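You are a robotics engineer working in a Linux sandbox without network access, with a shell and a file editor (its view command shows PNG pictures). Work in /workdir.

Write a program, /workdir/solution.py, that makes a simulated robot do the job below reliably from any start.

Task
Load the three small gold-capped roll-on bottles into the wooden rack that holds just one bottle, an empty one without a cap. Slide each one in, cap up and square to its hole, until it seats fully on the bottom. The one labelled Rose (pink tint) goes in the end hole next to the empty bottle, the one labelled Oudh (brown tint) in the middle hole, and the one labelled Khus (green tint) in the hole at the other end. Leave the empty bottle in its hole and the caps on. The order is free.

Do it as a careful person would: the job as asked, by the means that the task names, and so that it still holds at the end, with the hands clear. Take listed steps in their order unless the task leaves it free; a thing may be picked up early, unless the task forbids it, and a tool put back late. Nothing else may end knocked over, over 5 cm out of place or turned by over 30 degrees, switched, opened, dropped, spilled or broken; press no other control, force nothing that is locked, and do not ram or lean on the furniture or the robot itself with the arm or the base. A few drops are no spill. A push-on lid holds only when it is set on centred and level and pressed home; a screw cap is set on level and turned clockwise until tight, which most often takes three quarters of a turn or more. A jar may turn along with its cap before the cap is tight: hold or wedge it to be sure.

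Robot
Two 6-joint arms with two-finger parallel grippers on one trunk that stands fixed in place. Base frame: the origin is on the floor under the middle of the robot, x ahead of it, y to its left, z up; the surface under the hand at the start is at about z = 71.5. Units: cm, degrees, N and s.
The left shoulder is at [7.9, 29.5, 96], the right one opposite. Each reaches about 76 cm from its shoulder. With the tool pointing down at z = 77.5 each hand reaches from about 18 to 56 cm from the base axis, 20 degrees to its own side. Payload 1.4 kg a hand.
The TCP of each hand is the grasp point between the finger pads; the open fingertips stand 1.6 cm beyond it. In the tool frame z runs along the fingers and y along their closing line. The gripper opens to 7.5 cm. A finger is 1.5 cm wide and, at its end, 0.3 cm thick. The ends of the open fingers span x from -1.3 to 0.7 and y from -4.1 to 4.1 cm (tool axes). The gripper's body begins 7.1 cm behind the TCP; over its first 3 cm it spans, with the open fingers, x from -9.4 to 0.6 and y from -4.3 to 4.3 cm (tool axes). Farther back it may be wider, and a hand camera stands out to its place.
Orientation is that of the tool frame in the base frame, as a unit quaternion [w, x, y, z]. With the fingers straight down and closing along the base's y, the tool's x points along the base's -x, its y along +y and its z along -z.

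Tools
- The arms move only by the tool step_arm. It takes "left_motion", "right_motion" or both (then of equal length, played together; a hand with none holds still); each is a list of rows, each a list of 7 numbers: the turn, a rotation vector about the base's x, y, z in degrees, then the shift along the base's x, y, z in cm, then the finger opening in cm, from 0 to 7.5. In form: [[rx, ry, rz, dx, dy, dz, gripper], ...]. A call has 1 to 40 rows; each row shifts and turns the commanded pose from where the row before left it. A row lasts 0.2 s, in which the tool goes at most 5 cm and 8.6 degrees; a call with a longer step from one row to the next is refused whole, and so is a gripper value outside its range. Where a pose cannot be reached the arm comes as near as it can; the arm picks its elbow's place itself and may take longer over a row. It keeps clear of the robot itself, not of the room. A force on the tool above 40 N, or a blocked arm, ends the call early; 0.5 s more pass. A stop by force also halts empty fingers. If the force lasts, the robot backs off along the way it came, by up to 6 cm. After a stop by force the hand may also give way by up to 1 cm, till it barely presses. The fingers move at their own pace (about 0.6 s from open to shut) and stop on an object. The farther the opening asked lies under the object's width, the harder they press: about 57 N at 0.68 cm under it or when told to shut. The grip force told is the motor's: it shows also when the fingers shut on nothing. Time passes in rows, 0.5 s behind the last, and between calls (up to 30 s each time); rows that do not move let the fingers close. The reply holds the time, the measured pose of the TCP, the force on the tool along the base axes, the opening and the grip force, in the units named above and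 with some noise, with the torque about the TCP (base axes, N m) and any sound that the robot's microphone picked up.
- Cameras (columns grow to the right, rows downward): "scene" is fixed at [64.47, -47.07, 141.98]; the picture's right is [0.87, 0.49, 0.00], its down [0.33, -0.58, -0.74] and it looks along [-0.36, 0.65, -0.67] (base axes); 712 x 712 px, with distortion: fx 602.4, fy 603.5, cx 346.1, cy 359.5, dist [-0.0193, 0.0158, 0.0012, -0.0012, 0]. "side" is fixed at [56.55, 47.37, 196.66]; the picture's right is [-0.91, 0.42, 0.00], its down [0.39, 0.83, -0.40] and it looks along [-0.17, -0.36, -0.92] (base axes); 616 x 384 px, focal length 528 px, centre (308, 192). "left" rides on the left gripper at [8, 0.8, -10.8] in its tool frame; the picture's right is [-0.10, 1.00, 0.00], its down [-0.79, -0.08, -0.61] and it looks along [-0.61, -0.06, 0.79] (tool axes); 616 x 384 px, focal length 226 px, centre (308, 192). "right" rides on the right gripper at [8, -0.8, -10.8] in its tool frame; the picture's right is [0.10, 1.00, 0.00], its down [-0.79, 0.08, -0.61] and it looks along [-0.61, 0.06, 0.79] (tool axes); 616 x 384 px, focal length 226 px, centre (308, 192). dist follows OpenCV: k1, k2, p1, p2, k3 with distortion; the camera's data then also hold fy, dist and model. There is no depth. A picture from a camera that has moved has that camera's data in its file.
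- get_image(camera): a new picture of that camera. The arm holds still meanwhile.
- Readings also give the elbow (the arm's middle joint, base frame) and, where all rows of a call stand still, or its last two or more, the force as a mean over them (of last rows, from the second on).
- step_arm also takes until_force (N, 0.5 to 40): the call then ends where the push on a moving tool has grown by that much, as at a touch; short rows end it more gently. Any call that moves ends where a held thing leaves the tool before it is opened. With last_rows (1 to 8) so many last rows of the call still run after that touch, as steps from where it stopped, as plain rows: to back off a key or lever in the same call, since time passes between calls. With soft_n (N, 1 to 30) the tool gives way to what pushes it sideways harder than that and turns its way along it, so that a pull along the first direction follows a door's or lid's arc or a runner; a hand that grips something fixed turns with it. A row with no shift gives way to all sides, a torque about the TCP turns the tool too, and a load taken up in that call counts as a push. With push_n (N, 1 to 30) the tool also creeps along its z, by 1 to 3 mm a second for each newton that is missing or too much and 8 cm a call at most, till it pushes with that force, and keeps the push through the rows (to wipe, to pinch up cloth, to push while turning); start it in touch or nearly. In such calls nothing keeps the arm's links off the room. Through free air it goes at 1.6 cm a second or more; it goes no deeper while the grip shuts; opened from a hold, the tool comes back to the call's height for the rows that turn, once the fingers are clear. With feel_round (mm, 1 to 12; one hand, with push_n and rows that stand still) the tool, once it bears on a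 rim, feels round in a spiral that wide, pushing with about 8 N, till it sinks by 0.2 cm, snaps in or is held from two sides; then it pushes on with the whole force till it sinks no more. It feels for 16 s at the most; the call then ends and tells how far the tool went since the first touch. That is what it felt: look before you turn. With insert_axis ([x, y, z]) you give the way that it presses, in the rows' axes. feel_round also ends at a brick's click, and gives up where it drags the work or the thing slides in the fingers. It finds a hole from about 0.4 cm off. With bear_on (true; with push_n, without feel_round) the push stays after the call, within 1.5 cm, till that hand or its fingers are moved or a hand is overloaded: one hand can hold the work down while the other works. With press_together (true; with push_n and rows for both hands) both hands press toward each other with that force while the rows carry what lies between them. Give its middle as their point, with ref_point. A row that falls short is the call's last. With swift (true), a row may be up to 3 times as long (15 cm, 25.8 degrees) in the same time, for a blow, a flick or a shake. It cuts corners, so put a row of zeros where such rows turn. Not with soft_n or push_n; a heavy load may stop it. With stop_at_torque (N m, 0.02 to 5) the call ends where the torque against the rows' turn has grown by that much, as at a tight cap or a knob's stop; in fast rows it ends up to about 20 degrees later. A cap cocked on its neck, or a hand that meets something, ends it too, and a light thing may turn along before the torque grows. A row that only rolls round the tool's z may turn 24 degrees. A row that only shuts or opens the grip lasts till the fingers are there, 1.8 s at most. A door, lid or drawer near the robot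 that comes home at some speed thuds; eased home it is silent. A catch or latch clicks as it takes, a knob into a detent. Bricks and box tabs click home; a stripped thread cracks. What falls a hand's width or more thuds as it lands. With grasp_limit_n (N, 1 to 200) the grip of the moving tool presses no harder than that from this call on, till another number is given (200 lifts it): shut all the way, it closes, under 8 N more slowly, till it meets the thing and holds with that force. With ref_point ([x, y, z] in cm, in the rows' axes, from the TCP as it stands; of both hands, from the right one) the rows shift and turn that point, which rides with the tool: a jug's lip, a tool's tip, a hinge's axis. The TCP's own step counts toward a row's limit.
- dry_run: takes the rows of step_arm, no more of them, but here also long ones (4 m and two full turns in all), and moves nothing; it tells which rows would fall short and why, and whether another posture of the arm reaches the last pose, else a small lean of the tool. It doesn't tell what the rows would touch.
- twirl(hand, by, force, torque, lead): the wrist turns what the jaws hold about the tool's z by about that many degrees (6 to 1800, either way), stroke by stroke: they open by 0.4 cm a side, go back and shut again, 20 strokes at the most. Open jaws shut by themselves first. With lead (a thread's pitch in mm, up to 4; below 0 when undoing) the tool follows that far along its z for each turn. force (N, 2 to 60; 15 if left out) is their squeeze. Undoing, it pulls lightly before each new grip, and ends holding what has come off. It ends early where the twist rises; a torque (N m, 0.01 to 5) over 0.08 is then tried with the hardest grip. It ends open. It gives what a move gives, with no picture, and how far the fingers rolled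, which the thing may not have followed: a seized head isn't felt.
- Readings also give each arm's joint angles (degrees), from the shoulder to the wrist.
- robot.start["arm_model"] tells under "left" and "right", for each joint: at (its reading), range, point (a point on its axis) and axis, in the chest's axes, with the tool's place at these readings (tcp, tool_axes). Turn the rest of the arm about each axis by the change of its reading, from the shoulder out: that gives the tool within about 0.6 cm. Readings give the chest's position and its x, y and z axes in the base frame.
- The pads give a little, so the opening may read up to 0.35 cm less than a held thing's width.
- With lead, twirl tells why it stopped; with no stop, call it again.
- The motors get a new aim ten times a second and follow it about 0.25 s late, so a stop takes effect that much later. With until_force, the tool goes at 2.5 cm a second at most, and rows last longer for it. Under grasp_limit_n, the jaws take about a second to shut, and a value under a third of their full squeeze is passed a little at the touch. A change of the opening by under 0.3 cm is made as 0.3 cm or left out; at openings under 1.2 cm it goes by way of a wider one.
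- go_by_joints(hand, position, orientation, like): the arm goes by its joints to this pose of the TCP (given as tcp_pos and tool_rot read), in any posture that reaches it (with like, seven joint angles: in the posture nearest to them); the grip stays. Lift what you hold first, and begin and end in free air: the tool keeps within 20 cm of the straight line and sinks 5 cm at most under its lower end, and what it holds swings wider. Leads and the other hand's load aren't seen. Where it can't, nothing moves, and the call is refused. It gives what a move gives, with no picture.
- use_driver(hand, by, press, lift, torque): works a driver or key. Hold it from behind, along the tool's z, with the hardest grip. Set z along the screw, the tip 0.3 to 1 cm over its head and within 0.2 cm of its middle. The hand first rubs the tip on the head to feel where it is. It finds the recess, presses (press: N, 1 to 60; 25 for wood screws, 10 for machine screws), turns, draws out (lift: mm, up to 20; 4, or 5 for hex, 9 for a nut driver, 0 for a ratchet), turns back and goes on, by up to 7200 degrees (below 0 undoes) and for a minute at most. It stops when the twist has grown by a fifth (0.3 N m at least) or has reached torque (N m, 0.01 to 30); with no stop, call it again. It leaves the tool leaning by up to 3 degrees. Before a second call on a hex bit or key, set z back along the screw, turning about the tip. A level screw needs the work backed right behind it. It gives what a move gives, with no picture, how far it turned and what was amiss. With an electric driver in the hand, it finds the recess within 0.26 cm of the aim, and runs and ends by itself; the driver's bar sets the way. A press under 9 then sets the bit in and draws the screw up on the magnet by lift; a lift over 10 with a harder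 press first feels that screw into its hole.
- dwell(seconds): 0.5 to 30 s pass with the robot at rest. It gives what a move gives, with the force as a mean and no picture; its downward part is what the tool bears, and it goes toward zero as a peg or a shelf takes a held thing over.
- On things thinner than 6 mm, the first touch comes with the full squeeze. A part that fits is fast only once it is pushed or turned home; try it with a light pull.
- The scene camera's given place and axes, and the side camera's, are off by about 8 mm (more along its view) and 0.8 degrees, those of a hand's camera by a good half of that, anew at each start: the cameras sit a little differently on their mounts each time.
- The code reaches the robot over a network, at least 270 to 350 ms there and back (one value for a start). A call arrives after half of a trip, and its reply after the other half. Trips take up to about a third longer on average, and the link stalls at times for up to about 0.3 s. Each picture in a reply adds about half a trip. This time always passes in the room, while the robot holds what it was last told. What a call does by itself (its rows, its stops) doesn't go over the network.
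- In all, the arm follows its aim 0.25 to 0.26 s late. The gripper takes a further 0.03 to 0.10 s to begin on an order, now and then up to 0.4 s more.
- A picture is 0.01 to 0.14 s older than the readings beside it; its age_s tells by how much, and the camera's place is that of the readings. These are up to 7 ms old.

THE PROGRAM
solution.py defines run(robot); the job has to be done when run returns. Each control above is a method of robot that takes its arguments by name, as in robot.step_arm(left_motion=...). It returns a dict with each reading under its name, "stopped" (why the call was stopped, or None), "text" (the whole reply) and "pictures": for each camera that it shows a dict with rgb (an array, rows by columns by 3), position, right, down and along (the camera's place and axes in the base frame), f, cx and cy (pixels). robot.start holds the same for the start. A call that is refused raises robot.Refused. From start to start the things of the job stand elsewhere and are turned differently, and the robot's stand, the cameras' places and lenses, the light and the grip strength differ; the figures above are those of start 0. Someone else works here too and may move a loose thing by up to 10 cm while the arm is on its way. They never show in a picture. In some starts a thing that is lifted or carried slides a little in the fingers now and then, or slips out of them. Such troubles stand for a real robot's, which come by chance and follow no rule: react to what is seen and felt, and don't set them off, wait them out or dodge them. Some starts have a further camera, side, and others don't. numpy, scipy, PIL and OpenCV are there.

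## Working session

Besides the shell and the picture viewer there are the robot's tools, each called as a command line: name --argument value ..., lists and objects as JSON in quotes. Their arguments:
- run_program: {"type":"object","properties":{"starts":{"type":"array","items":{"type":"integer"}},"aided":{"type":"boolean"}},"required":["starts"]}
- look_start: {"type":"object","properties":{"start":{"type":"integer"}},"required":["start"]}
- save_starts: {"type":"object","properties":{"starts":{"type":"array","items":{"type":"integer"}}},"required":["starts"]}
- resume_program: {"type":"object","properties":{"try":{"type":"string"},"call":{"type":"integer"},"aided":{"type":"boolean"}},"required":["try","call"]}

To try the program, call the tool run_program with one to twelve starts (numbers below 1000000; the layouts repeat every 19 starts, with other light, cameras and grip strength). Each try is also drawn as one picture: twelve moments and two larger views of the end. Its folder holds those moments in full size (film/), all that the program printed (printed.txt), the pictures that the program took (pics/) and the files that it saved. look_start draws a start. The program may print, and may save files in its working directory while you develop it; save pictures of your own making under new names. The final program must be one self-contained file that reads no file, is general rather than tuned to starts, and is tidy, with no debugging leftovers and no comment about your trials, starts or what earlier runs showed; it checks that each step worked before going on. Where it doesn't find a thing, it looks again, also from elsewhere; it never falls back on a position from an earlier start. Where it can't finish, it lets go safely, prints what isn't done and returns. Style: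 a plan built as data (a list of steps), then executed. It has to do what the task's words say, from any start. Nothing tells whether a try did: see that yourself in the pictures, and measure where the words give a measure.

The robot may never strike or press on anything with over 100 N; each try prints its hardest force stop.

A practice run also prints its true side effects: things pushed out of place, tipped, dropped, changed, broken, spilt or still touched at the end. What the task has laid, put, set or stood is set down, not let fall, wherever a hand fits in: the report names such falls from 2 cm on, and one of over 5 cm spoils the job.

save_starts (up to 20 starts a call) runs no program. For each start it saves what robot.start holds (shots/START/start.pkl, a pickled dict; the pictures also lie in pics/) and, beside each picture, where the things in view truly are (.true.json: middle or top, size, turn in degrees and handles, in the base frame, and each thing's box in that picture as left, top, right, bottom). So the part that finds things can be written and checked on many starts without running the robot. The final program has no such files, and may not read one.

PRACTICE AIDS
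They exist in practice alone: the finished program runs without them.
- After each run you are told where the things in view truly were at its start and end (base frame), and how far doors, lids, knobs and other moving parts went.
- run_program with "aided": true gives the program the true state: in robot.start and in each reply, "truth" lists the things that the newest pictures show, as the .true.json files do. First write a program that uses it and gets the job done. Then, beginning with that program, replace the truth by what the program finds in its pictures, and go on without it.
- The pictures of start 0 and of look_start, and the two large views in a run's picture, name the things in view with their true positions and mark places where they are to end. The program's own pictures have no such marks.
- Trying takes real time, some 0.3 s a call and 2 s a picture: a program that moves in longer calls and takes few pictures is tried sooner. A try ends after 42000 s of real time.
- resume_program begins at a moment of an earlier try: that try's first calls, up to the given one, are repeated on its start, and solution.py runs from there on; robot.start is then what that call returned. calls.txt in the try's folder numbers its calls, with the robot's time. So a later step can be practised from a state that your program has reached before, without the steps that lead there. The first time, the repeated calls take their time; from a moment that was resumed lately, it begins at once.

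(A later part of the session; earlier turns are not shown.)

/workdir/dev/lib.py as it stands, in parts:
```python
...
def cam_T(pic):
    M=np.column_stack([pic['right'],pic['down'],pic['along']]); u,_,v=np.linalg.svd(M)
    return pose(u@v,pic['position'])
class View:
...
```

View /workdir/dev/z.png

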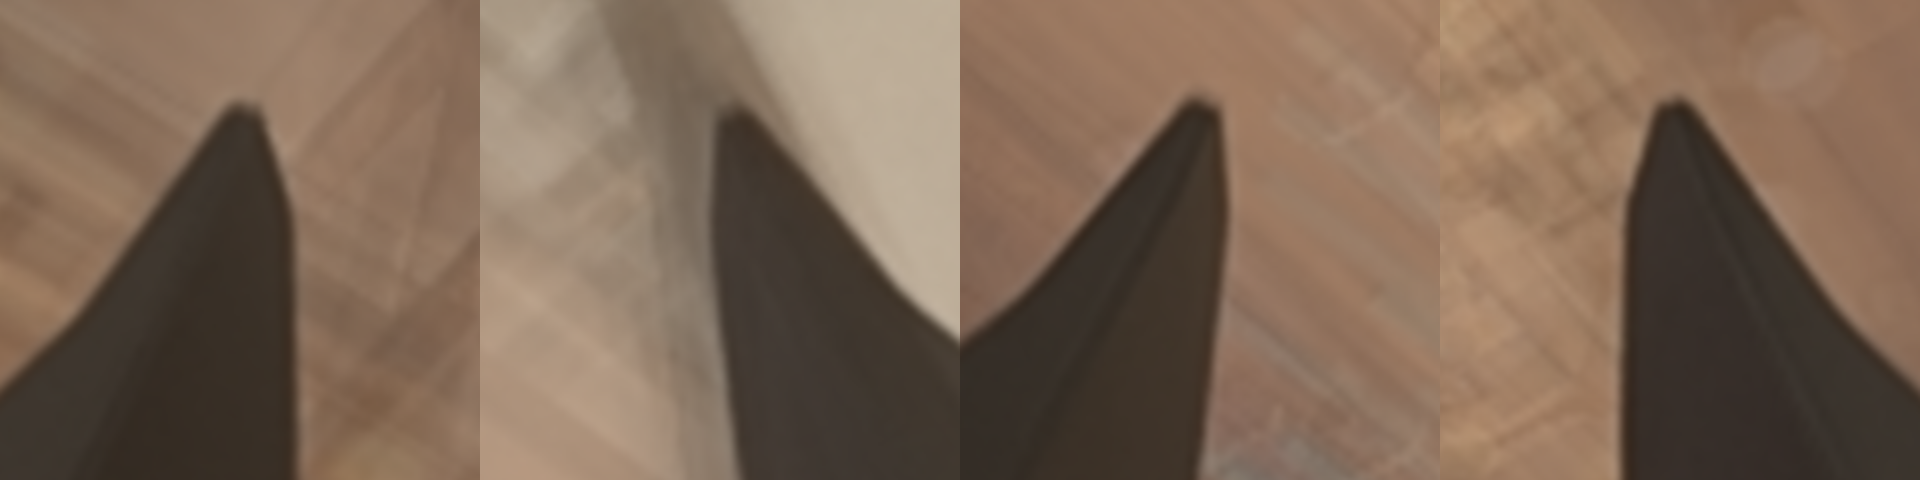

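```bash
cd /workdir; mkdir -p src; cat > src/10_head.py <<'E'
"""Load the Rose, Oudh and Khus roll-on bottles into their holes in the sales rack.

The fixed cameras say roughly where things are.  The hand's camera then measures the rack, the
bottles and the fingers by fitting their outlines; these fits also calibrate the arm, whose
readings are some degrees off.  Lengths are in cm, angles in radians unless marked otherwise.
"""
from collections import namedtuple
from itertools import permutations, product

import cv2
import numpy as np
from scipy.spatial.transform import Rotation

# ---------------------------------------------------------------- the things and the robot

TABLE_Z = 71.5
RACK_HALF = np.array([9.6, 2.6])
RACK_HEIGHT, RACK_FLOOR = 3.1, 0.8
HOLE_HALF, HOLE_PITCH, HOLES = 1.1, 3.6, 5
RADIUS = 0.9                       # of a bottle and of its cap
CAP_FOOT, CAP_TOP = 5.55, 7.8      # above the bottle's bottom
GRIP_HEIGHT = 6.6                  # where the fingers take the cap
OPEN = 7.5
HANDS = ("left", "right")
UP = np.array([0.0, 0.0, 1.0])
DEG = np.pi / 180


class Trouble(Exception):
    """A step did not work."""


# ---------------------------------------------------------------- geometry

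inv = np.linalg.inv
norm = np.linalg.norm


def unit(v):
    return v / np.maximum(norm(v, axis=-1, keepdims=True), 1e-9)


def turn(vector):
    return cv2.Rodrigues(np.asarray(vector, float))[0]


def turn_vector(matrix):
    return Rotation.from_matrix(matrix).as_rotvec()


def pose(rotation, position):
    result = np.eye(4)
    result[:3, :3], result[:3, 3] = rotation, position
    return result


def pose_from_axes(axes, position):
    u, _, v = np.linalg.svd(np.column_stack(axes))
    return pose(u @ v, position)


def apply(transform, points):
    return np.asarray(points) @ transform[:3, :3].T + transform[:3, 3]


def shifted(transform, shift):
    return pose(transform[:3, :3], transform[:3, 3] + shift)


def twist_pose(twist):
    return pose(turn(twist[:3]), twist[3:])


def twist_between(a, b):
    """The turn and shift that lead from pose a to pose b, in a's axes."""
    step = inv(a) @ b
    return np.r_[turn_vector(step[:3, :3]), step[:3, 3]]


def blend(a, b, part):
    return a @ twist_pose(part * twist_between(a, b))


def tool_turn(heading, tilt):
    """Fingers pointing down, raised by tilt toward the heading and closing across it."""
    return turn(heading * UP) @ turn([0, np.pi - tilt, 0])


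def heading_of(vector):
    return np.arctan2(vector[1], vector[0])


def wrap(angle, period=2 * np.pi):
    return (angle + period / 2) % period - period / 2


class Chain:
    """An arm's kinematics, from the robot's own model of it."""

    def __init__(self, model, chest):
        used = [i for i, axis in enumerate(model["axis"]) if any(axis)]
        self.home = np.array(model["at"])[used] * DEG
        self.limits = np.array(model["range"])[used] * DEG
        self.points = apply(chest, np.array(model["point"])[used])
        self.axes = unit(np.array(model["axis"])[used]) @ chest[:3, :3].T
        self.tool = chest @ pose_from_axes(model["tool_axes"], model["tcp"])

    def links(self, joints):
        link, result = np.eye(4), []
        for point, axis, angle in zip(self.points, self.axes, joints - self.home):
            rotation = turn(axis * angle)
            link = link @ pose(rotation, point - rotation @ point)
            result.append(link)
        return np.array(result)

    def forward(self, joints):
        return self.links(joints)[-1] @ self.tool

    def jacobian(self, joints, point):
        """How a point that rides on the tool shifts (rows 0-2) and turns (3-5) with the joints."""
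        links = self.links(joints)
        axes = np.einsum("nij,nj->ni", links[:, :3, :3], self.axes)
        points = np.einsum("nij,nj->ni", links[:, :3, :3], self.points) + links[:, :3, 3]
        return np.vstack([np.cross(axes, point - points).T, axes.T])

    def solve(self, goal, seed):
        """The joints nearest to a tool pose, and by how much they miss it."""
        joints, weight = seed.copy(), np.array([1, 1, 1, 20, 20, 20.0])
        for _ in range(25):
            now = self.forward(joints)
            miss = weight * np.r_[goal[:3, 3] - now[:3, 3], turn_vector(goal[:3, :3] @ now[:3, :3].T)]
            jacobian = weight[:, None] * self.jacobian(joints, now[:3, 3])
            step = np.linalg.solve(jacobian.T @ jacobian + 0.3 * np.eye(6), jacobian.T @ miss)
            moved = np.clip(joints + step * min(1, 0.5 / (abs(step).max() + 1e-12)), *self.limits.T)
            if abs(moved - joints).max() < 2e-5:
                break
            joints = moved
        return joints, norm(miss)


class Belief:
    """A Gaussian estimate of named groups of numbers."""

    def __init__(self):
        self.mean, self.cov, self.slots = np.zeros(0), np.zeros((0, 0)), {}

    def reset(self, name, mean, sigma):
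        if name not in self.slots:
            self.slots[name] = np.arange(len(self.mean), len(self.mean) + len(mean))
            self.mean, self.cov = np.pad(self.mean, (0, len(mean))), np.pad(self.cov, (0, len(mean)))
        slot = self.slots[name]
        self.mean[slot], self.cov[slot], self.cov[:, slot] = mean, 0, 0
        self.loosen(name, sigma)

    def loosen(self, name, sigma):
        self.cov[self.slots[name], self.slots[name]] += np.square(sigma)

    def get(self, name, state=None):
        return (self.mean if state is None else state)[self.slots[name]]

    def linearise(self, place, state):
        """The pose place(state), and how its twist depends on the state."""
        here, step = place(state), 1e-5
        back = inv(here)
        moved = np.array([back @ place(state + step * axis) for axis in np.eye(len(state))])
        return here, np.column_stack([moved[:, 2, 1], moved[:, 0, 2], moved[:, 1, 0], moved[:, :3, 3]]).T / step

    def condition(self, state, slope, residual):
        """Mean, covariance and surprise, given that slope @ (truth - state) = residual +- 1."""
        basis, triangle = np.linalg.qr(slope)
        residual = basis.T @ residual + triangle @ (state - self.mean)
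        spread = triangle @ self.cov @ triangle.T + np.eye(len(triangle))
        gain = np.linalg.solve(spread, triangle @ self.cov).T
        cov = self.cov - gain @ triangle @ self.cov
        surprise = np.sqrt(residual @ np.linalg.solve(spread, residual))
        return self.mean + gain @ residual, (cov + cov.T) / 2, surprise

E
cat > src/20_vision.py <<'E'

# ---------------------------------------------------------------- pictures and outlines

class View:
    """One picture with its camera."""

    def __init__(self, picture):
        self.rgb = picture["rgb"].astype(np.float32)
        self.light = self.rgb @ np.float32([0.35, 0.5, 0.15])
        self.pose = pose_from_axes([picture[k] for k in ("right", "down", "along")], picture["position"])
        self.focal = np.array([picture["f"], picture.get("fy", picture["f"])])
        self.centre = np.array([picture["cx"], picture["cy"]]) - 0.5
        self.distortion = np.array(picture.get("dist", np.zeros(5)), float)

    def pixels(self, points):
        """Where points given in the camera's frame show in the picture."""
        depth = np.maximum(points[..., 2], 1e-3)
        x, y = points[..., 0] / depth, points[..., 1] / depth
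        if self.distortion.any():
            k1, k2, p1, p2, k3 = self.distortion
            r = np.minimum(x * x + y * y, 1.0)
            gain = 1 + r * (k1 + r * (k2 + r * k3))
            x, y = (x * gain + 2 * p1 * x * y + p2 * (r + 2 * x * x),
                    y * gain + 2 * p2 * x * y + p1 * (r + 2 * y * y))
        return np.stack([x, y], -1) * self.focal + self.centre

    def project(self, points):
        return self.pixels(apply(inv(self.pose), points))

    def shows(self, pixels, margin=1):
        size = np.array(self.light.shape[::-1])
        return np.all((pixels >= margin) & (pixels <= size - 1 - margin), axis=-1)


def sample(image, pixels):
    grid = np.clip(pixels, -1e4, 1e4).astype(np.float32).reshape(-1, *pixels.shape[-2:])
    values = cv2.remap(image, grid[..., 0], grid[..., 1], cv2.INTER_LINEAR, borderMode=cv2.BORDER_REPLICATE)
    return values.reshape(pixels.shape[:-1] + image.shape[2:])


Outline = namedtuple("Outline", "points along outward kind")
Fit = namedtuple("Fit", "mean cov surprise agree seen outline")
BRIGHT, DARK, GOLD, GLASS = range(4)     # what lies inside an edge


def straight_edge(a, b, outward, kind, spacing=0.4, margin=0.25):
    a, b = np.array(a, float), np.array(b, float)
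    length = norm(b - a)
    parts = np.linspace(margin, length - margin, max(2, int(length / spacing))) / length
    return [(a + part * (b - a), (b - a) / length, outward, kind) for part in parts]


def outline_of(samples):
    return Outline(*(np.array(column) for column in zip(*samples)))


def hole_place(hole):
    return np.array([HOLE_PITCH * (hole - (HOLES - 1) / 2), 0.0, 0.0])


def rack_outline():
    """The edges of the rack's top, in a frame at the middle of that top."""
    samples = []
    faces = [(np.zeros(3), *RACK_HALF, 1)] + [(hole_place(i), HOLE_HALF, HOLE_HALF, -1) for i in range(HOLES)]
    for (middle, x, y, way), side in product(faces, (-1, 1)):
        samples += straight_edge(middle + [-x, side * y, 0], middle + [x, side * y, 0], [0, way * side, 0], BRIGHT)
        samples += straight_edge(middle + [side * x, -y, 0], middle + [side * x, y, 0], [way * side, 0, 0], BRIGHT)
    return outline_of(samples)


def finger_outline():
    """The edges of the open fingertips as the hand's camera sees them, in the tool frame."""
    samples = []
    for s in (-1, 1):
        samples += straight_edge([0.6, 4.05 * s, 1.45], [0.6, 4.52 * s, -1.05], [0, s, 0], DARK, 0.2, 0.1)
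        samples += straight_edge([0.45, 3.75 * s, 1.52], [-0.45, 3.75 * s, 1.52], [0, -s, 0], DARK, 0.15, 0.1)
        samples += straight_edge([-0.5, 3.75 * s, 1.47], [-1.6, 3.75 * s, 0.23], [0, -s, 0], DARK, 0.2, 0.1)
        samples += straight_edge([0.6, 3.82 * s, 1.55], [0.6, 3.98 * s, 1.55], [0, 0, 1], DARK, 0.05, 0.03)
    return outline_of(samples)


RACK_OUTLINE, FINGER_OUTLINE = rack_outline(), finger_outline()


def edge_pixels(view, seen_as, outline):
    """Where an outline lies in the picture, with its directions along and outward."""
    at = view.pixels(apply(seen_as, outline.points))
    along = unit(view.pixels(apply(seen_as, outline.points + 0.05 * outline.along)) - at)
    out = view.pixels(apply(seen_as, outline.points + 0.05 * outline.outward)) - at
    normal = along[:, ::-1] * [1, -1]
    return at, along, normal * np.sign((normal * out).sum(1))[:, None]


def yellowness(rgb):
    return np.log((rgb[..., 1] + 10) / (rgb[..., 2] + 10))


def edge_strength(view, at, along, normal, kind, offsets):
    """How much each offset along the normals looks like an edge of the given kind."""
    line = at[:, None] + offsets[:, None] * normal[:, None]
    inner, outer = (np.mean([sample(view.rgb, line + way * normal[:, None] + k * along[:, None])
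                             for k in (-1, 0, 1)], axis=0) for way in (-1, 1))
    level = (inner + outer).mean(axis=(1, 2))[:, None] / 2 + 12
    brighter = (inner - outer) @ np.float32([0.35, 0.5, 0.15]) / level
    golder = yellowness(inner) - yellowness(outer)
    differs = norm(inner - outer, axis=-1) / level / np.sqrt(3)
    return np.choose(kind[:, None], [brighter, -brighter, golder, differs])


def find_edges(view, at, along, normal, kind, reach):
    """For each point of an outline, the offset to the edge in the picture and whether there is one."""
    offsets = np.arange(-reach - 0.5, reach + 0.6, 0.25)
    strength = edge_strength(view, at, along, normal, kind, offsets)
    before, here, after = strength[:, :-2], strength[:, 1:-1], strength[:, 2:]
    merit = np.minimum(here, 0.25) * np.exp(-0.5 * (offsets[1:-1] / reach) ** 2) + 0.1 * here
    merit = np.where((here >= before) & (here > after), merit, -1)
    best = np.arange(len(at)), merit.argmax(1)
    curve = np.minimum(before[best] - 2 * here[best] + after[best], -1e-6)
    offset = offsets[1:-1][best[1]] + 0.25 * np.clip(0.5 * (before[best] - after[best]) / curve, -1, 1)
    return offset, (merit[best] > 0) & (here[best] > 0.05)


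def fit_outline(view, belief, place, shape, hidden=None, start=None, reaches=(6, 4, 3, 2, 2), noise=1.0):
    """Fit place(state), a thing's pose in the camera's frame, so that its outline lies on edges."""
    state = belief.mean if start is None else start
    for reach in reaches:
        seen_as, slope = belief.linearise(place, state)
        outline = shape(seen_as) if callable(shape) else shape
        at, along, normal = edge_pixels(view, seen_as, outline)
        seen = view.shows(at, 3) & (True if hidden is None else ~hidden(apply(seen_as, outline.points)))
        offset, found = find_edges(view, at, along, normal, outline.kind, reach)
        moves = [view.pixels(apply(seen_as @ twist_pose(1e-4 * axis), outline.points)) - at for axis in np.eye(6)]
        rows = np.einsum("knj,nj->nk", moves, normal) / 1e-4 @ slope
        mean, miss = state, offset
        for scale in (reach, reach / 2, reach / 4, reach / 4):
            weight = (seen & found) / np.sqrt(1 + (miss / scale) ** 2) / (noise * reach / 2)
            mean, cov, surprise = belief.condition(state, weight[:, None] * rows, weight * offset)
            miss = offset - rows @ (mean - state)
        state = mean
    return Fit(state, cov, surprise, seen & found & (abs(miss) < 0.8), seen, outline)


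def agreement(fit):
    return fit.agree.sum() / max(fit.seen.sum(), 1)


def table_grid(low, high, cell, z):
    xs, ys = np.arange(low[0], high[0], cell), np.arange(low[1], high[1], cell)
    return np.stack([*np.meshgrid(xs, ys), np.full((len(ys), len(xs)), z)], -1)


def peaks(score, count, radius):
    """The highest local maxima of a map, as index pairs."""
    score, found = score.copy(), []
    for _ in range(count):
        row, column = np.unravel_index(score.argmax(), score.shape)
        found.append((row, column))
        cv2.circle(score, (int(column), int(row)), int(radius), -9, -1)
    return found


def search_racks(view, low, high, top, count=1, cell=0.25):
    """Places (score, x, y, yaw) where the picture looks like a bright top with a row of dark holes."""
    pad = int(11 / cell)
    grid = table_grid(np.array(low) - pad * cell, np.array(high) + pad * cell, cell, top)
    pixels = view.project(grid)
    image, shown = np.log(sample(view.light, pixels) + 12), view.shows(pixels)
    if not shown.any():
        return []
    image = np.float32((image - image[shown].mean()) * shown)
    x, y = np.meshgrid(*[np.arange(-pad, pad + 1) * cell] * 2)
    yaws, scores = np.arange(0, 180, 4) * DEG, []
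    for yaw in yaws:
        u, v = abs(x * np.cos(yaw) + y * np.sin(yaw)), abs(y * np.cos(yaw) - x * np.sin(yaw))
        area = np.float32((u < RACK_HALF[0] + 0.6) & (v < RACK_HALF[1] + 0.6))
        wood = (u < RACK_HALF[0]) & (v < RACK_HALF[1])
        hole = wood & (abs(wrap(u, HOLE_PITCH)) < HOLE_HALF) & (v < HOLE_HALF)
        pattern = wood - 2.0 * hole
        pattern = np.float32((pattern - pattern[area > 0].mean()) * area)
        match, total, squares = (cv2.matchTemplate(a, b, cv2.TM_CCORR)
                                 for a, b in ((image, pattern), (image, area), (image * image, area)))
        variance = np.maximum(squares - total ** 2 / area.sum(), 0) + 0.003 * area.sum()
        scores.append(match / np.sqrt(variance * (pattern ** 2).sum()))
    best, which = np.max(scores, axis=0), np.argmax(scores, axis=0)
    return [(best[r, c], *grid[r + pad, c + pad, :2], yaws[which[r, c]]) for r, c in peaks(best, count, 10 / cell)]

E
cat > src/30_arm.py <<'E'

# ---------------------------------------------------------------- the arms

class Arm:
    """One arm.  Its poses are true ones: the readings, corrected by what the pictures have shown."""

    FRICTION = np.array([0.28, 0.6, 0.5, 0.5, 0.22, 0.35]) * DEG     # how far a joint trails its aim
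    PLAY = 0.12 * DEG
    ROWS = 40

    def __init__(self, robot, hand, belief):
        self.robot, self.hand, self.belief = robot, hand, belief
        start = robot.start
        self.chain = Chain(start["arm_model"][hand], pose_from_axes(start["chest axes"], start["chest position"]))
        self.joints = self.chain.home
        self.take(start)
        self.aim, self.aim_joints, self.opening = self.read, self.joints, OPEN
        self.lead = {way: way * self.FRICTION for way in (-1, 1)}
        self.camera = inv(self.read) @ View(start["pictures"][hand]).pose
        belief.reset(hand + " joints", np.zeros(6), 2.5 * DEG)
        belief.reset(hand + " play", np.zeros(6), self.PLAY)
        belief.reset(hand + " camera", np.zeros(6), [0.5 * DEG] * 3 + [0.35, 0.35, 0.5])

    def take(self, reply):
        w, x, y, z = reply[self.hand + "_tool_rot"]
        self.read = pose(Rotation.from_quat([x, y, z, w]).as_matrix(), reply[self.hand + "_tcp_pos"])
        self.joints, _ = self.chain.solve(self.read, self.joints)
        self.width = reply[self.hand + "_grip_width"]

    def offsets(self, state=None):
        return self.belief.get(self.hand + " joints", state) + self.belief.get(self.hand + " play", state)

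    def tool(self, state=None):
        return self.chain.forward(self.joints + self.offsets(state))

    def mount(self, state=None):
        return self.camera @ twist_pose(self.belief.get(self.hand + " camera", state))

    def eye(self, state=None):
        return self.tool(state) @ self.mount(state)

    def look(self):
        view = View(self.robot.get_image(camera=self.hand)["pictures"][self.hand])
        self.joints, _ = self.chain.solve(view.pose @ inv(self.camera), self.joints)
        view.pose = self.eye()
        return view

    def behind_fingers(self, points):
        """Which points, given in the camera's frame, the gripper hides."""
        mount = self.mount()
        eye, points = mount[:3, 3], apply(mount, points)
        rays = eye + np.linspace(0.3, 1, 60)[:, None, None] * (points - eye)
        x, y, z = rays[..., 0], abs(rays[..., 1]) - self.width / 2, rays[..., 2]
        finger = (z < 1.8) & (x < 0.8) & (x > 0.95 * z - 2.2) & (y > -0.12) & (y < 0.9 - 0.22 * z)
        beyond = apply(mount, unit(apply(inv(mount), points)) * 11)
        return finger.any(axis=0) | (beyond[:, 2] < -5.5) | self.behind_fingers_far(eye, points)

    def behind_fingers_far(self, eye, points):
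        rays = eye + np.linspace(7, 20, 60)[:, None, None] * unit(points - eye)
        rays = np.where((norm(rays - eye, axis=-1) < norm(points - eye, axis=-1))[..., None], rays, 99)
        x, y, z = rays[..., 0], abs(rays[..., 1]) - self.width / 2, rays[..., 2]
        return ((z < 1.8) & (x < 0.8) & (x > 0.95 * z - 2.2) & (y > -0.12) & (y < 0.9 - 0.22 * z)).any(axis=0)

    def posture(self, goal):
        """The joints for a true tool pose, and by how much they miss it."""
        seed = np.array([0, 25, 90, 20, 90, 0]) * DEG
        bearing = heading_of(goal[:3, 3] - self.chain.points[0])
        seed[0] = bearing * np.sign(self.chain.axes[0, 2])
        return self.chain.solve(goal, seed)

    def send(self, aims, **options):
        """Step through joint aims, one to a row.  Returns why the call was stopped, if it was."""
        before = self.joints
        for first in range(0, len(aims), self.ROWS):
            rows = []
            for self.aim_joints in aims[first:first + self.ROWS]:
                aim = self.chain.forward(self.aim_joints)
                rows.append([*turn_vector(aim[:3, :3] @ self.aim[:3, :3].T) / DEG,
                             *(aim - self.aim)[:3, 3], self.opening])
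                self.aim = aim
            reply = self.robot.step_arm(**{self.hand + "_motion": np.array(rows).tolist()}, **options)
            self.take(reply)
            if reply["stopped"]:
                self.aim, self.aim_joints = self.read, self.joints
                break
        kept = np.exp(-abs(self.joints - before) / (3 * DEG))
        self.belief.fade(self.hand + " play", kept, self.PLAY)
        self.belief.loosen(self.hand + " joints", 0.004 * abs(self.joints - before))
        return reply["stopped"]

    def move(self, *goals, pace=2.5, **options):
        """Go straight through true tool poses, by about pace cm a row."""
        offsets, path = self.offsets(), [self.joints]
        here = self.tool()
        for goal in goals:
            twist = twist_between(here, goal)
            count = int(max(norm(twist[3:]) / pace, norm(twist[:3]) / (2 * pace * DEG))) + 1
            for part in np.arange(1, count + 1) / count:
                path.append(self.chain.solve(blend(here, goal, part), path[-1] + offsets)[0] - offsets)
            here = goal
        path[-1:] = [(path[-2] + 2 * path[-1]) / 3, path[-1]]
        lead, aims = self.aim_joints - self.joints, []
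        for step, joints in zip(np.diff(path, axis=0), path[1:]):
            wanted = np.where(step > 0, self.lead[1], self.lead[-1])
            lead = lead + (wanted - lead) * np.minimum(abs(step) / (0.06 * DEG), 1)
            aims.append(joints + lead)
        return self.send(aims, **options)

    def nudge(self, goal, point, slack):
        """One small step that brings a point of the tool to where the goal pose has it.

        slack is the error that matters: sideways, in height and in angle.  Joints whose share is
        tiny stay stuck; the others are led by their friction, which is learnt on the way.
        """
        tool, before = self.tool(), self.joints
        at = apply(tool, point)
        weight = 1 / np.repeat(slack, [2, 1, 3])
        miss = weight * np.r_[apply(goal, point) - at, turn_vector(goal[:3, :3] @ tool[:3, :3].T)]
        jacobian = weight[:, None] * self.chain.jacobian(before + self.offsets(), at)
        choices = []
        for moving in product((0, 1), repeat=6):
            step = np.linalg.lstsq(jacobian * moving, miss, rcond=None)[0]
            jitter = (norm(jacobian, axis=0) * 0.25 * self.FRICTION) ** 2 @ moving
            choices.append((norm(miss - jacobian @ step) ** 2 + jitter, step * moving))
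        step = min(choices, key=lambda choice: choice[0])[1]
        aim = np.where(step == 0, self.aim_joints, before + step + np.where(step > 0, self.lead[1], self.lead[-1]))
        stopped = self.send([(self.aim_joints + aim) / 2, aim])
        trail = np.clip(self.aim_joints - self.joints, -2.2 * self.FRICTION, 2.2 * self.FRICTION)
        for way in (-1, 1):
            self.lead[way] = np.where(way * step > 0, (self.lead[way] + 2 * trail) / 3, self.lead[way])
        return stopped

    def misses(self, goal, point, slack):
        """The largest of the errors from a goal pose, in units of the slack."""
        tool = self.tool()
        shift = apply(goal, point) - apply(tool, point)
        return max(np.array([norm(shift[:2]), abs(shift[2]), norm(twist_between(tool, goal)[:3])]) / slack)

    def settle(self, goal, point, slack, tries=6):
        for _ in range(tries):
            if self.misses(goal, point, slack) < 1:
                return True
            self.nudge(goal, point, slack)
        return self.misses(goal, point, slack) < 1

    def grip(self, opening, **options):
        self.opening = opening
        return self.send([self.aim_joints], **options)

E
python3 - <<'E'
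p='/workdir/src/10_head.py'; s=open(p).read()
s=s.replace('''    def get(self, name, state=None):''','''    def fade(self, name, kept, sigma):
        """Let a group forget all but the given share of what is known about it."""
        slot = self.slots[name]
        self.mean[slot] *= kept
        self.cov[slot] *= kept[:, None]
        self.cov[:, slot] *= kept
        self.loosen(name, sigma * np.sqrt(1 - kept ** 2))

    def get(self, name, state=None):''')
open(p,'w').write(s)
E
cat > dev/hook.py <<'E'


# ---- development hook: logs every call
import pickle as _pickle, traceback as _tb
class _Proxy:
    def __init__(s, robot):
        s._r = robot; s.start = robot.start; s.Refused = robot.Refused; s.log = [('start', {}, robot.start)]
    def __getattr__(s, name):
        def call(**k):
            r = getattr(s._r, name)(**k); s.log.append((name, k, r))
            if name == 'step_arm' and (r['stopped'] or 'sound' in r['text'] or 'heard' in r['text']):
                print('   ## call', len(s.log) - 1, 'stopped:', r['stopped'], [l for l in r['text'].split('\n') if not l.startswith(('left', 'right', 'chest'))])
            return r
        return call
_run = run
def run(robot):
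    global PROXY
    np.set_printoptions(precision=2, suppress=True, linewidth=200)
    PROXY = p = _Proxy(robot)
    try:
        _run(p)
    finally:
        for n, k, r in p.log:
            for pic in (r.get('pictures') or {}).values():
                pic['rgb'] = cv2.imencode('.png', pic['rgb'])[1]
        _pickle.dump(p.log, open('log.pkl', 'wb'))
        _pickle.dump(NOTES, open('notes.pkl', 'wb'))
NOTES = []
def note(tag, **k):
    NOTES.append((len(PROXY.log) - 1, tag, k))
E
cat > dev/p2.py <<'E'
def run(robot):
    B=Belief(); arms={h:Arm(robot,h,B) for h in HANDS}
    tr=robot.start['truth']
    rk=[t for t in tr if t['name']=='sales rack'][0]
    bs=sorted([np.array(t['centre']) for t in tr if t['name']=='labelled roll-on bottle'],key=lambda p:p[0])
    B.reset('rack',[*rk['centre'][:2],45*DEG],[.03,.03,.001]); B.reset('table',[TABLE_Z],.01)
    def rack(x=None):
        a=B.get('rack',x); return pose(turn(a[2]*UP),[a[0],a[1],B.get('table',x)[0]+RACK_HEIGHT])
    arms['right'].move(pose(tool_turn(-.3,0),[22,-42,100]))
    A=arms['left']
    def see_rack(first=False,loose=False):
        v=A.look(); place=lambda x: inv(A.eye(x))@rack(x); start=None
        if loose: B.loosen('rack',[.1,.1,.5*DEG])
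        if first:
            c=rack()[:2,3]; sc,x,y,yaw=search_racks(v,c-5,c+5,rack()[2,3])[0]
            yaw=45*DEG+wrap(yaw-45*DEG,np.pi)
            M,J=B.linearise(place,B.mean); w=1/np.array([.05,.05,.03,.2,.2,.4])
            start=B.condition(B.mean,w[:,None]*J,w*twist_between(M,inv(v.pose)@pose(turn(yaw*UP),[x,y,rack()[2,3]])))[0]
        f=fit_outline(v,B,place,RACK_OUTLINE,A.behind_fingers,start)
        print('rack',round(agreement(f),2),f.seen.sum(),round(f.surprise,1),'off',B.get('left joints',f.mean)/DEG,'play',B.get('left play',f.mean)/DEG,'rack',B.get('rack',f.mean)[:2])
        if agreement(f)>.5: B.mean,B.cov=f.mean,f.cov
        return v
    def see_fingers(v):
        f=fit_outline(v,B,lambda x:inv(A.mount(x)),FINGER_OUTLINE,reaches=(14,10,6,4,3,2,2),noise=1.5)
        print('fingers',round(agreement(f),2),round(f.surprise,1),B.get('left camera',f.mean)/[DEG,DEG,DEG,1,1,1])
        if agreement(f)>.7: B.mean,B.cov=f.mean,f.cov
    c=rack()[:3,3]; az=heading_of(c-A.chain.points[0]); d=norm((c-A.chain.points[0])[:2])
    for i,(back,z,tilt,dz) in enumerate([(12,90,10,0),(8,88,20,25),(8,88,20,-25),(4,85,35,0)]):
        back=back+max(0,d-52)*(1 if i<3 else .5)
        A.move(pose(tool_turn(az+dz*DEG,tilt*DEG),[c[0]-back*np.cos(az),c[1]-back*np.sin(az),z]))
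        v=see_rack(i==0); note('cal',eye=A.eye())
        if i<2: see_fingers(v)
    for b,hole in zip(bs,(0,2,4)):
        h=apply(rack(),hole_place(hole)); az=heading_of(b-A.chain.points[0]); az=(2*az+heading_of(h-A.chain.points[0]))/3
        for tilt in range(30,62,3):
            Rt=tool_turn(az,tilt*DEG)
            G=pose(Rt,[b[0],b[1],TABLE_Z+GRIP_HEIGHT])
            qs=[A.posture(T) for T in (G,pose(Rt,[h[0],h[1],79]))]
            if all(m<.02 and q[2]>28*DEG for q,m in qs): break
        print('bottle',b,'tilt',tilt,[q/DEG for q,m in qs])
        fw=np.array([np.cos(az),np.sin(az),0]); Tb=pose(np.eye(3),[b[0],b[1],TABLE_Z])
        def snap(tag,T=None):
            A.look(); note(tag,eye=A.eye(),tool=A.tool(),bottle=Tb if T is None else T,width=A.width,rack=rack())
        A.opening=OPEN
        A.move(shifted(A.tool(),(89-A.tool()[2,3])*UP),shifted(G,11*UP-5*fw),shifted(G,5*UP-5*fw)); snap('far')
        A.opening=4.5
        A.move(shifted(G,3*UP),pace=1.5); snap('above')
        A.move(G,pace=.7)
        sl=np.array([.08,.25,1*DEG])
        def settle(G,pt):
            for k in range(8):
                T=A.tool(); print('   settle',k,apply(T,pt)-apply(G,pt),twist_between(G,T)[:3]/DEG,'lead',(A.aim_joints-A.joints)/DEG)
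                if A.misses(G,pt,sl)<1: break
                A.nudge(G,pt,sl)
        settle(G,np.zeros(3)); snap('at')
        held=inv(A.tool())@Tb
        A.grip(0,grasp_limit_n=25); print('width',A.width,PROXY.log[-1][2]['left_grasp_force']); snap('shut')
        A.move(shifted(A.tool(),2*UP),pace=1); snap('lift',A.tool()@held)
        h=apply(rack(),hole_place(hole)); H=pose(np.eye(3),h)@inv(held)
        A.move(shifted(G,10.5*UP),shifted(H,7*UP),shifted(H,2*UP))
        see_rack(); note('hover',eye=A.eye(),tool=A.tool(),bottle=A.tool()@held,width=A.width,rack=rack())
        for dz in(.4,-.5,-1.5,-2.3):
            H=pose(np.eye(3),apply(rack(),hole_place(hole)))@inv(held)
            A.move(shifted(H,dz*UP),pace=.5); settle(shifted(H,dz*UP),held[:3,3]); see_rack(loose=dz<0)
            note('dz%.1f'%dz,eye=A.eye(),tool=A.tool(),bottle=A.tool()@held,width=A.width,rack=rack())
            print('  bottom in rack',apply(inv(rack())@A.tool(),held[:3,3])-hole_place(hole),PROXY.log[-2][2].get('left_contact_force'))
        A.grip(2.8); snap('open',pose(np.eye(3),h-2.3*UP))
        A.move(shifted(A.tool(),4*UP),pace=1); snap('up',pose(np.eye(3),h-2.3*UP))
    A.move(shifted(A.tool(),6*UP))
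E
cat src/*.py dev/p2.py dev/hook.py > solution.py; python3 -c "import solution"
```

```text
(no output)
```

run_program --starts '[0]' --aided true

```text
start 0: the program ran to its end; ended at 252 s after 183 calls; force stops 0; side effects: none; picture: runs/003_start0/film.png
truly, at the start (base frame, cm): labelled roll-on bottle middle [62.2, 22.6, 74.8], turned -135.0 degrees; first sales rack hole top [41.2, 1.6, 72.3], turned -135.0 degrees; labelled roll-on bottle middle [53.0, 17.7, 74.8], turned -135.0 degrees; third sales rack hole top [36.1, -3.5, 72.3], turned -135.0 degrees; labelled roll-on bottle middle [48.1, 8.5, 74.8], turned -135.0 degrees; fifth sales rack hole top [31.0, -8.6, 72.3], turned -135.0 degrees; roll-on bottle middle [38.6, -1.0, 75.6], turned -135.0 degrees; gold cap middle [48.1, 8.5, 78.1], turned -135.0 degrees; gold cap middle [53.0, 17.7, 78.1], turned -135.0 degrees; sales rack middle [36.1, -3.5, 73.0], turned -135.0 degrees; gold cap middle [62.2, 22.6, 78.1], turned -135.0 degrees; tester card middle [33.9, -32.5, 71.5], turned -131.0 degrees; felt pen middle [54.8, -10.8, 71.9], turned -37.0 degrees; tester card middle [27.6, -40.3, 71.5], turned -140.0 degrees; roller plug middle [64.0, -0.4, 72.5], turned 62.0 degrees
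truly, at the end (base frame, cm): labelled roll-on bottle middle [38.5, 3.7, 74.6], turned -135.0 degrees; first sales rack hole top [41.8, 0.9, 72.3], turned -135.0 degrees; labelled roll-on bottle middle [35.5, 2.6, 72.4], turned 99.0 degrees; third sales rack hole top [36.8, -4.2, 72.3], turned -135.0 degrees; labelled roll-on bottle middle [28.9, -5.3, 74.4], turned -109.0 degrees; fifth sales rack hole top [31.7, -9.3, 72.3], turned -135.0 degrees; roll-on bottle middle [39.3, -1.6, 75.6], turned -135.0 degrees; gold cap middle [36.4, 5.7, 72.9], turned -135.0 degrees; sales rack middle [36.8, -4.2, 73.0], turned -135.0 degrees; gold cap middle [32.2, 2.1, 72.4], turned 99.0 degrees; gold cap middle [26.4, -3.7, 72.8], turned -109.0 degrees; felt pen middle [54.8, -10.8, 71.9], turned -37.0 degrees; small glass beaker middle [18.4, -50.9, 74.4], turned -135.0 degrees; roller plug middle [64.0, -0.4, 72.5], turned 62.0 degrees; tester card middle [27.6, -40.3, 71.5], turned -140.0 degrees; roller plug middle [66.2, 0.6, 72.5], turned -5.0 degrees
truly, parts that move: atomiser button slides from 0 (shut) to 6 (open) mm: -0 at the start, -0 to -0 on the way, -0 at the end; syringe plunger slides from 0 (shut) to 58 (open) mm: -0 at the start, -0 to -0 on the way, -0 at the end
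  0.26  0.12] [-0.24  0.19  0.03] lead [ 0.09  1.32  0.7  -1.09 -0.73  0.51]
   settle 4 [-0.08  0.19  0.08] [-0.05 -0.1  -0.01] lead [ 0.03  1.49  0.18 -0.75 -0.82  0.49]
   settle 5 [ 0.08 -0.    0.11] [ 0.16 -0.49 -0.31] lead [ 0.05  1.43  0.18 -0.66 -0.63  0.29]
   settle 6 [0.13 0.09 0.08] [ 0.36 -0.48  0.48] lead [ 0.16  1.42  0.11 -0.5  -0.53  0.23]
   settle 7 [ 0.05 -0.    0.07] [ 0.19 -0.48 -0.2 ] lead [ 0.03  1.42  0.09  0.46 -0.89  0.4 ]
rack 0.85 177 1.9 off [ 1.41 -0.79  0.52 -1.91  2.05 -2.42] play [-0.03 -0.02  0.01 -0.02  0.04 -0.01] rack [36.91 -4.06]
  bottom in rack [-0.02 -0.03 -0.38] [-2.7, 2.0, 4.5]
   settle 0 [ 0.58 -0.42  1.13] [ 0.4  -1.49 -0.33] lead [ 0.17  2.3  -0.23 -0.7   0.11  0.35]
   settle 1 [ 0.56 -0.45  1.13] [ 0.31 -1.36 -0.3 ] lead [ 0.11  2.27  0.04  0.5  -0.71  0.28]
   settle 2 [ 0.6  -0.4   1.11] [ 0.23 -1.1  -0.28] lead [ 0.21  2.37  0.46  0.4  -0.49  0.33]
   settle 3 [ 0.58 -0.44  1.09] [ 0.27 -1.12 -0.16] lead [ 0.14  2.56  0.47  0.89 -0.73  0.4 ]
   settle 4 [ 0.61 -0.42  1.11] [ 0.39 -1.   -0.2 ] lead [ 0.28  2.55  0.62  1.06 -0.5   0.8 ]
   settle 5 [ 0.61 -0.43  1.1 ] [ 0.28 -0.98 -0.18] lead [ 0.22  2.54  0.74  1.32 -0.81  0.76]
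   settle 6 [ 0.62 -0.47  1.1 ] [ 0.37 -1.11 -0.2 ] lead [ 0.22  2.66  0.57  1.81 -0.63  0.76]
   settle 7 [ 0.6  -0.51  1.1 ] [ 0.38 -1.11 -0.2 ] lead [ 0.16  2.57  0.61  1.63 -0.65  0.71]
rack 0.87 168 2.0 off [ 1.42 -0.8   0.51 -1.93  2.07 -2.42] play [-0.02 -0.05 -0.01 -0.04  0.04 -0.01] rack [37.  -4.1]
  bottom in rack [ 0.06 -0.73 -0.39] [-2.5, 2.5, 6.5]
   settle 0 [ 1.45 -0.86  1.9 ] [ 0.7  -3.54 -0.73] lead [ 0.01  3.31  1.04  0.78 -0.99  0.66]
   settle 1 [ 1.33 -0.86  1.91] [ 0.76 -3.22 -0.74] lead [ 0.    3.27  1.21  2.51 -1.08  0.59]
   settle 2 [ 1.39 -0.79  1.89] [ 0.72 -3.22 -0.85] lead [ 0.13  3.33  1.2   2.76 -1.01  0.59]
   settle 3 [ 1.38 -0.85  1.89] [ 0.71 -3.33 -0.84] lead [ 0.03  3.31  1.12  2.91 -1.37  0.53]
   settle 4 [ 1.39 -0.85  1.89] [ 0.71 -3.33 -0.84] lead [ 0.04  3.28  1.14  2.81 -1.15  0.53]
   settle 5 [ 1.41 -0.86  1.9 ] [ 0.79 -3.35 -0.98] lead [ 0.1   3.3   1.11  2.9  -1.08  0.45]
   settle 6 [ 1.43 -0.85  1.9 ] [ 0.79 -3.35 -0.98] lead [ 0.13  3.27  1.14  2.88 -1.15  0.48]
   settle 7 [ 1.45 -0.83  1.89] [ 0.79 -3.35 -0.98] lead [ 0.16  3.26  1.14  2.93 -1.19  0.51]
rack 0.91 149 2.2 off [ 1.43 -0.82  0.52 -1.97  2.08 -2.42] play [ 0.   -0.07 -0.04 -0.03  0.03 -0.01] rack [37.14 -4.1 ]
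  bottom in rack [ 0.35 -1.58 -0.42] [-1.7, 0.1, 9.9]
```

```bash
cd /workdir; grep -v "settle [1-6]" runs/003_start0/printed.txt | cut -c1-190 | head -42; cat > dev/show.py <<'E'
import sys,pickle,cv2,numpy as np
sys.path.insert(0,'/workdir')
def load(d):
    L=pickle.load(open(d+'/log.pkl','rb'))
    for n,k,r in L:
        for p in (r.get('pictures') or {}).values(): p['rgb']=cv2.imdecode(p['rgb'],1)
    return L,pickle.load(open(d+'/notes.pkl','rb'))
def sheet(ims,cols,name='dev/z.png'):
    h=max(i.shape[0] for i in ims); w=max(i.shape[1] for i in ims); rows=-(-len(ims)//cols)
    W=np.zeros((rows*h,cols*w,3),np.uint8)
    for k,i in enumerate(ims): W[k//cols*h:k//cols*h+i.shape[0],k%cols*w:k%cols*w+i.shape[1]]=i
    cv2.imwrite(name,W[...,::-1])
def label(im,t):
    im=np.ascontiguousarray(im); cv2.putText(im,t,(4,16),0,.55,(0,0,0),3); cv2.putText(im,t,(4,16),0,.55,(0,255,255),1); return im
E
python3 - <<'E'
import sys; sys.path.insert(0,'/workdir/dev')
from show import *
L,N=load('/workdir/runs/003_start0')
ims=[]
for i,tag,k in N[4:16]:
    im=L[i][2]['pictures']['left']['rgb'][0:260,208:408]
    ims.append(label(cv2.resize(im,None,fx=1.6,fy=1.6,interpolation=cv2.INTER_CUBIC)[::-1,::-1],tag))
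sheet(ims,6,'/workdir/dev/z.png')
E
```

```text
rack 0.98 210 2.0 off [ 1.66  0.64 -1.13 -1.15  1.95 -1.63] play [ 0.  0. -0. -0.  0. -0.] rack [36.1 -3.5]
fingers 0.98 1.1 [ 0.04 -0.   -0.    0.02 -0.14  0.4 ]
rack 0.97 220 2.1 off [ 1.94 -0.16 -0.71 -0.95  2.22 -1.55] play [ 0.02 -0.01  0.03  0.06 -0.02 -0.05] rack [36.1 -3.5]
fingers 0.98 0.6 [-0.03  0.04 -0.05  0.01 -0.16  0.4 ]
rack 0.96 220 2.0 off [ 1.81 -0.38 -0.4  -1.3   1.85 -2.13] play [ 0.05 -0.02  0.01  0.01 -0.01 -0.03] rack [36.1 -3.5]
rack 0.99 220 3.7 off [ 1.6  -0.92  0.46 -2.    1.76 -2.31] play [-0.08 -0.03  0.03  0.06  0.15 -0.01] rack [36.1 -3.5]
bottle [48.1  8.5 74.8] tilt 30 [array([ 26.01,  40.03, 100.39,  10.03,  84.51,  -9.59]), array([ 59.15,  37.16, 102.8 ,  11.89, 100.85,  19.38])]
   settle 0 [-0.27  0.29 -0.15] [0.15 0.33 0.06] lead [ 0.01  0.87 -0.28 -0.36  0.06 -0.06]
width 1.78 22.0
rack 0.92 220 2.2 off [ 1.51 -0.75  0.3  -1.83  1.79 -2.32] play [-0.04  0.07  0.01 -0.01  0.04 -0.01] rack [36.1  -3.49]
   settle 0 [-0.22  0.39 -0.33] [-0.18  0.59  0.05] lead [-0.19  0.51 -0.06 -0.39  0.31 -0.2 ]
rack 0.92 220 3.1 off [ 1.62 -0.66  0.22 -1.75  1.87 -2.3 ] play [ 0.04  0.07  0.01  0.01  0.04 -0.04] rack [36.11 -3.49]
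  bottom in rack [-0.15  0.11  0.19] [2.5, -3.1, -0.9]
   settle 0 [ 0.25 -0.33  0.42] [-0.01 -0.55 -0.36] lead [-0.17  0.75  0.13 -0.83  0.07  0.11]
   settle 7 [ 0.22 -0.34  0.38] [-0.04 -0.19 -0.51] lead [-0.13  1.6   0.63  1.32 -0.82  0.25]
rack 0.9 220 1.1 off [ 1.63 -0.67  0.22 -1.75  1.89 -2.3 ] play [ 0.04  0.02 -0.01  0.    0.04 -0.02] rack [36.12 -3.49]
  bottom in rack [-0.1  -0.42 -0.14] [0.6, 0.1, 5.4]
   settle 0 [ 0.77 -0.97  1.35] [ 0.5  -2.43 -0.39] lead [-0.15  2.6   1.3   0.24 -0.81 -0.02]
   settle 7 [ 0.83 -0.91  1.33] [ 0.5  -2.31 -0.54] lead [ 0.02  2.68  1.39  2.44 -1.07 -0.03]
rack 0.93 220 2.7 off [ 1.64 -0.71  0.28 -1.85  1.93 -2.29] play [ 0.04 -0.04 -0.06 -0.03  0.06 -0.03] rack [36.22 -3.59]
  bottom in rack [-0.11 -1.14 -0.15] [-2.8, 4.1, 8.6]
   settle 0 [ 0.84 -1.12  2.2 ] [ 0.61 -2.94 -0.56] lead [ 0.09  3.77  1.37  0.76 -0.86  0.33]
   settle 7 [ 0.97 -1.23  2.16] [ 0.43 -3.09 -0.53] lead [ 0.03  3.75  1.72  2.44 -0.9   0.73]
rack 0.93 220 2.3 off [ 1.64 -0.72  0.28 -1.85  1.93 -2.29] play [ 0.03 -0.05 -0.04 -0.01  0.08 -0.05] rack [36.23 -3.75]
  bottom in rack [-0.11 -1.36 -0.18] [-0.7, 1.4, 10.6]
bottle [53.  17.7 74.8] tilt 30 [array([ 13.54,  42.4 ,  95.99,  12.18,  83.9 , -10.68]), array([ 50.52,  36.17, 104.48,  11.66, 102.06,  21.71])]
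   settle 0 [-0.5   0.15 -1.03] [ 0.45  1.05 -0.48] lead [ 0.07  0.3   0.3  -0.12 -0.08 -0.13]
width 1.74 22.3
rack 0.83 220 2.0 off [ 1.59 -0.7   0.29 -1.78  1.95 -2.39] play [-0.01 -0.    0.07  0.05  0.02 -0.03] rack [36.25 -3.78]
   settle 0 [-0.38  0.55 -0.36] [-0.38  1.09  0.28] lead [ 0.37  1.18  0.5  -0.91  0.31  0.15]
   settle 7 [-0.17  0.18 -0.05] [ 0.02 -0.05 -0.54] lead [ 0.35 -0.75 -0.16  0.14  0.37  0.26]
rack 0.86 220 2.2 off [ 1.57 -0.7   0.31 -1.79  1.97 -2.42] play [-0.04  0.    0.11  0.06  0.06 -0.05] rack [36.26 -3.8 ]
  bottom in rack [-0.18  0.22  0.26] [2.9, -2.7, -1.8]
   settle 0 [ 0.35 -0.13  0.48] [ 0.19 -0.6  -0.17] lead [ 0.    1.81 -0.31 -0.56  0.47  0.14]
   settle 7 [ 0.3  -0.27  0.48] [ 0.32 -0.18 -0.23] lead [ 0.01  1.73  0.48  0.77 -0.66  0.42]
rack 0.85 220 2.4 off [ 1.61 -0.72  0.33 -1.82  1.99 -2.4 ] play [ 0.01 -0.05  0.04  0.02  0.03 -0.04] rack [36.41 -3.78]
  bottom in rack [-0.15 -0.37 -0.01] [0.3, 0.2, 5.2]
   settle 0 [ 0.69 -0.64  1.46] [ 0.35 -1.87 -0.4 ] lead [-0.11  2.86  1.43 -0.77  0.02 -0.02]
   settle 7 [ 0.74 -0.67  1.44] [ 0.3  -1.99 -0.51] lead [-0.12  3.    1.42  1.74 -0.85  0.33]
rack 0.86 220 2.8 off [ 1.62 -0.75  0.37 -1.88  2.01 -2.38] play [ 0.02 -0.08 -0.   -0.01  0.   -0.02] rack [36.61 -3.85]
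  bottom in rack [-0.03 -0.89 -0.06] [-1.2, 0.1, 9.7]
   settle 0 [ 0.87 -0.88  2.23] [ 0.59 -2.89 -0.33] lead [-0.46  4.05  1.07 -0.53 -1.07  0.12]
```

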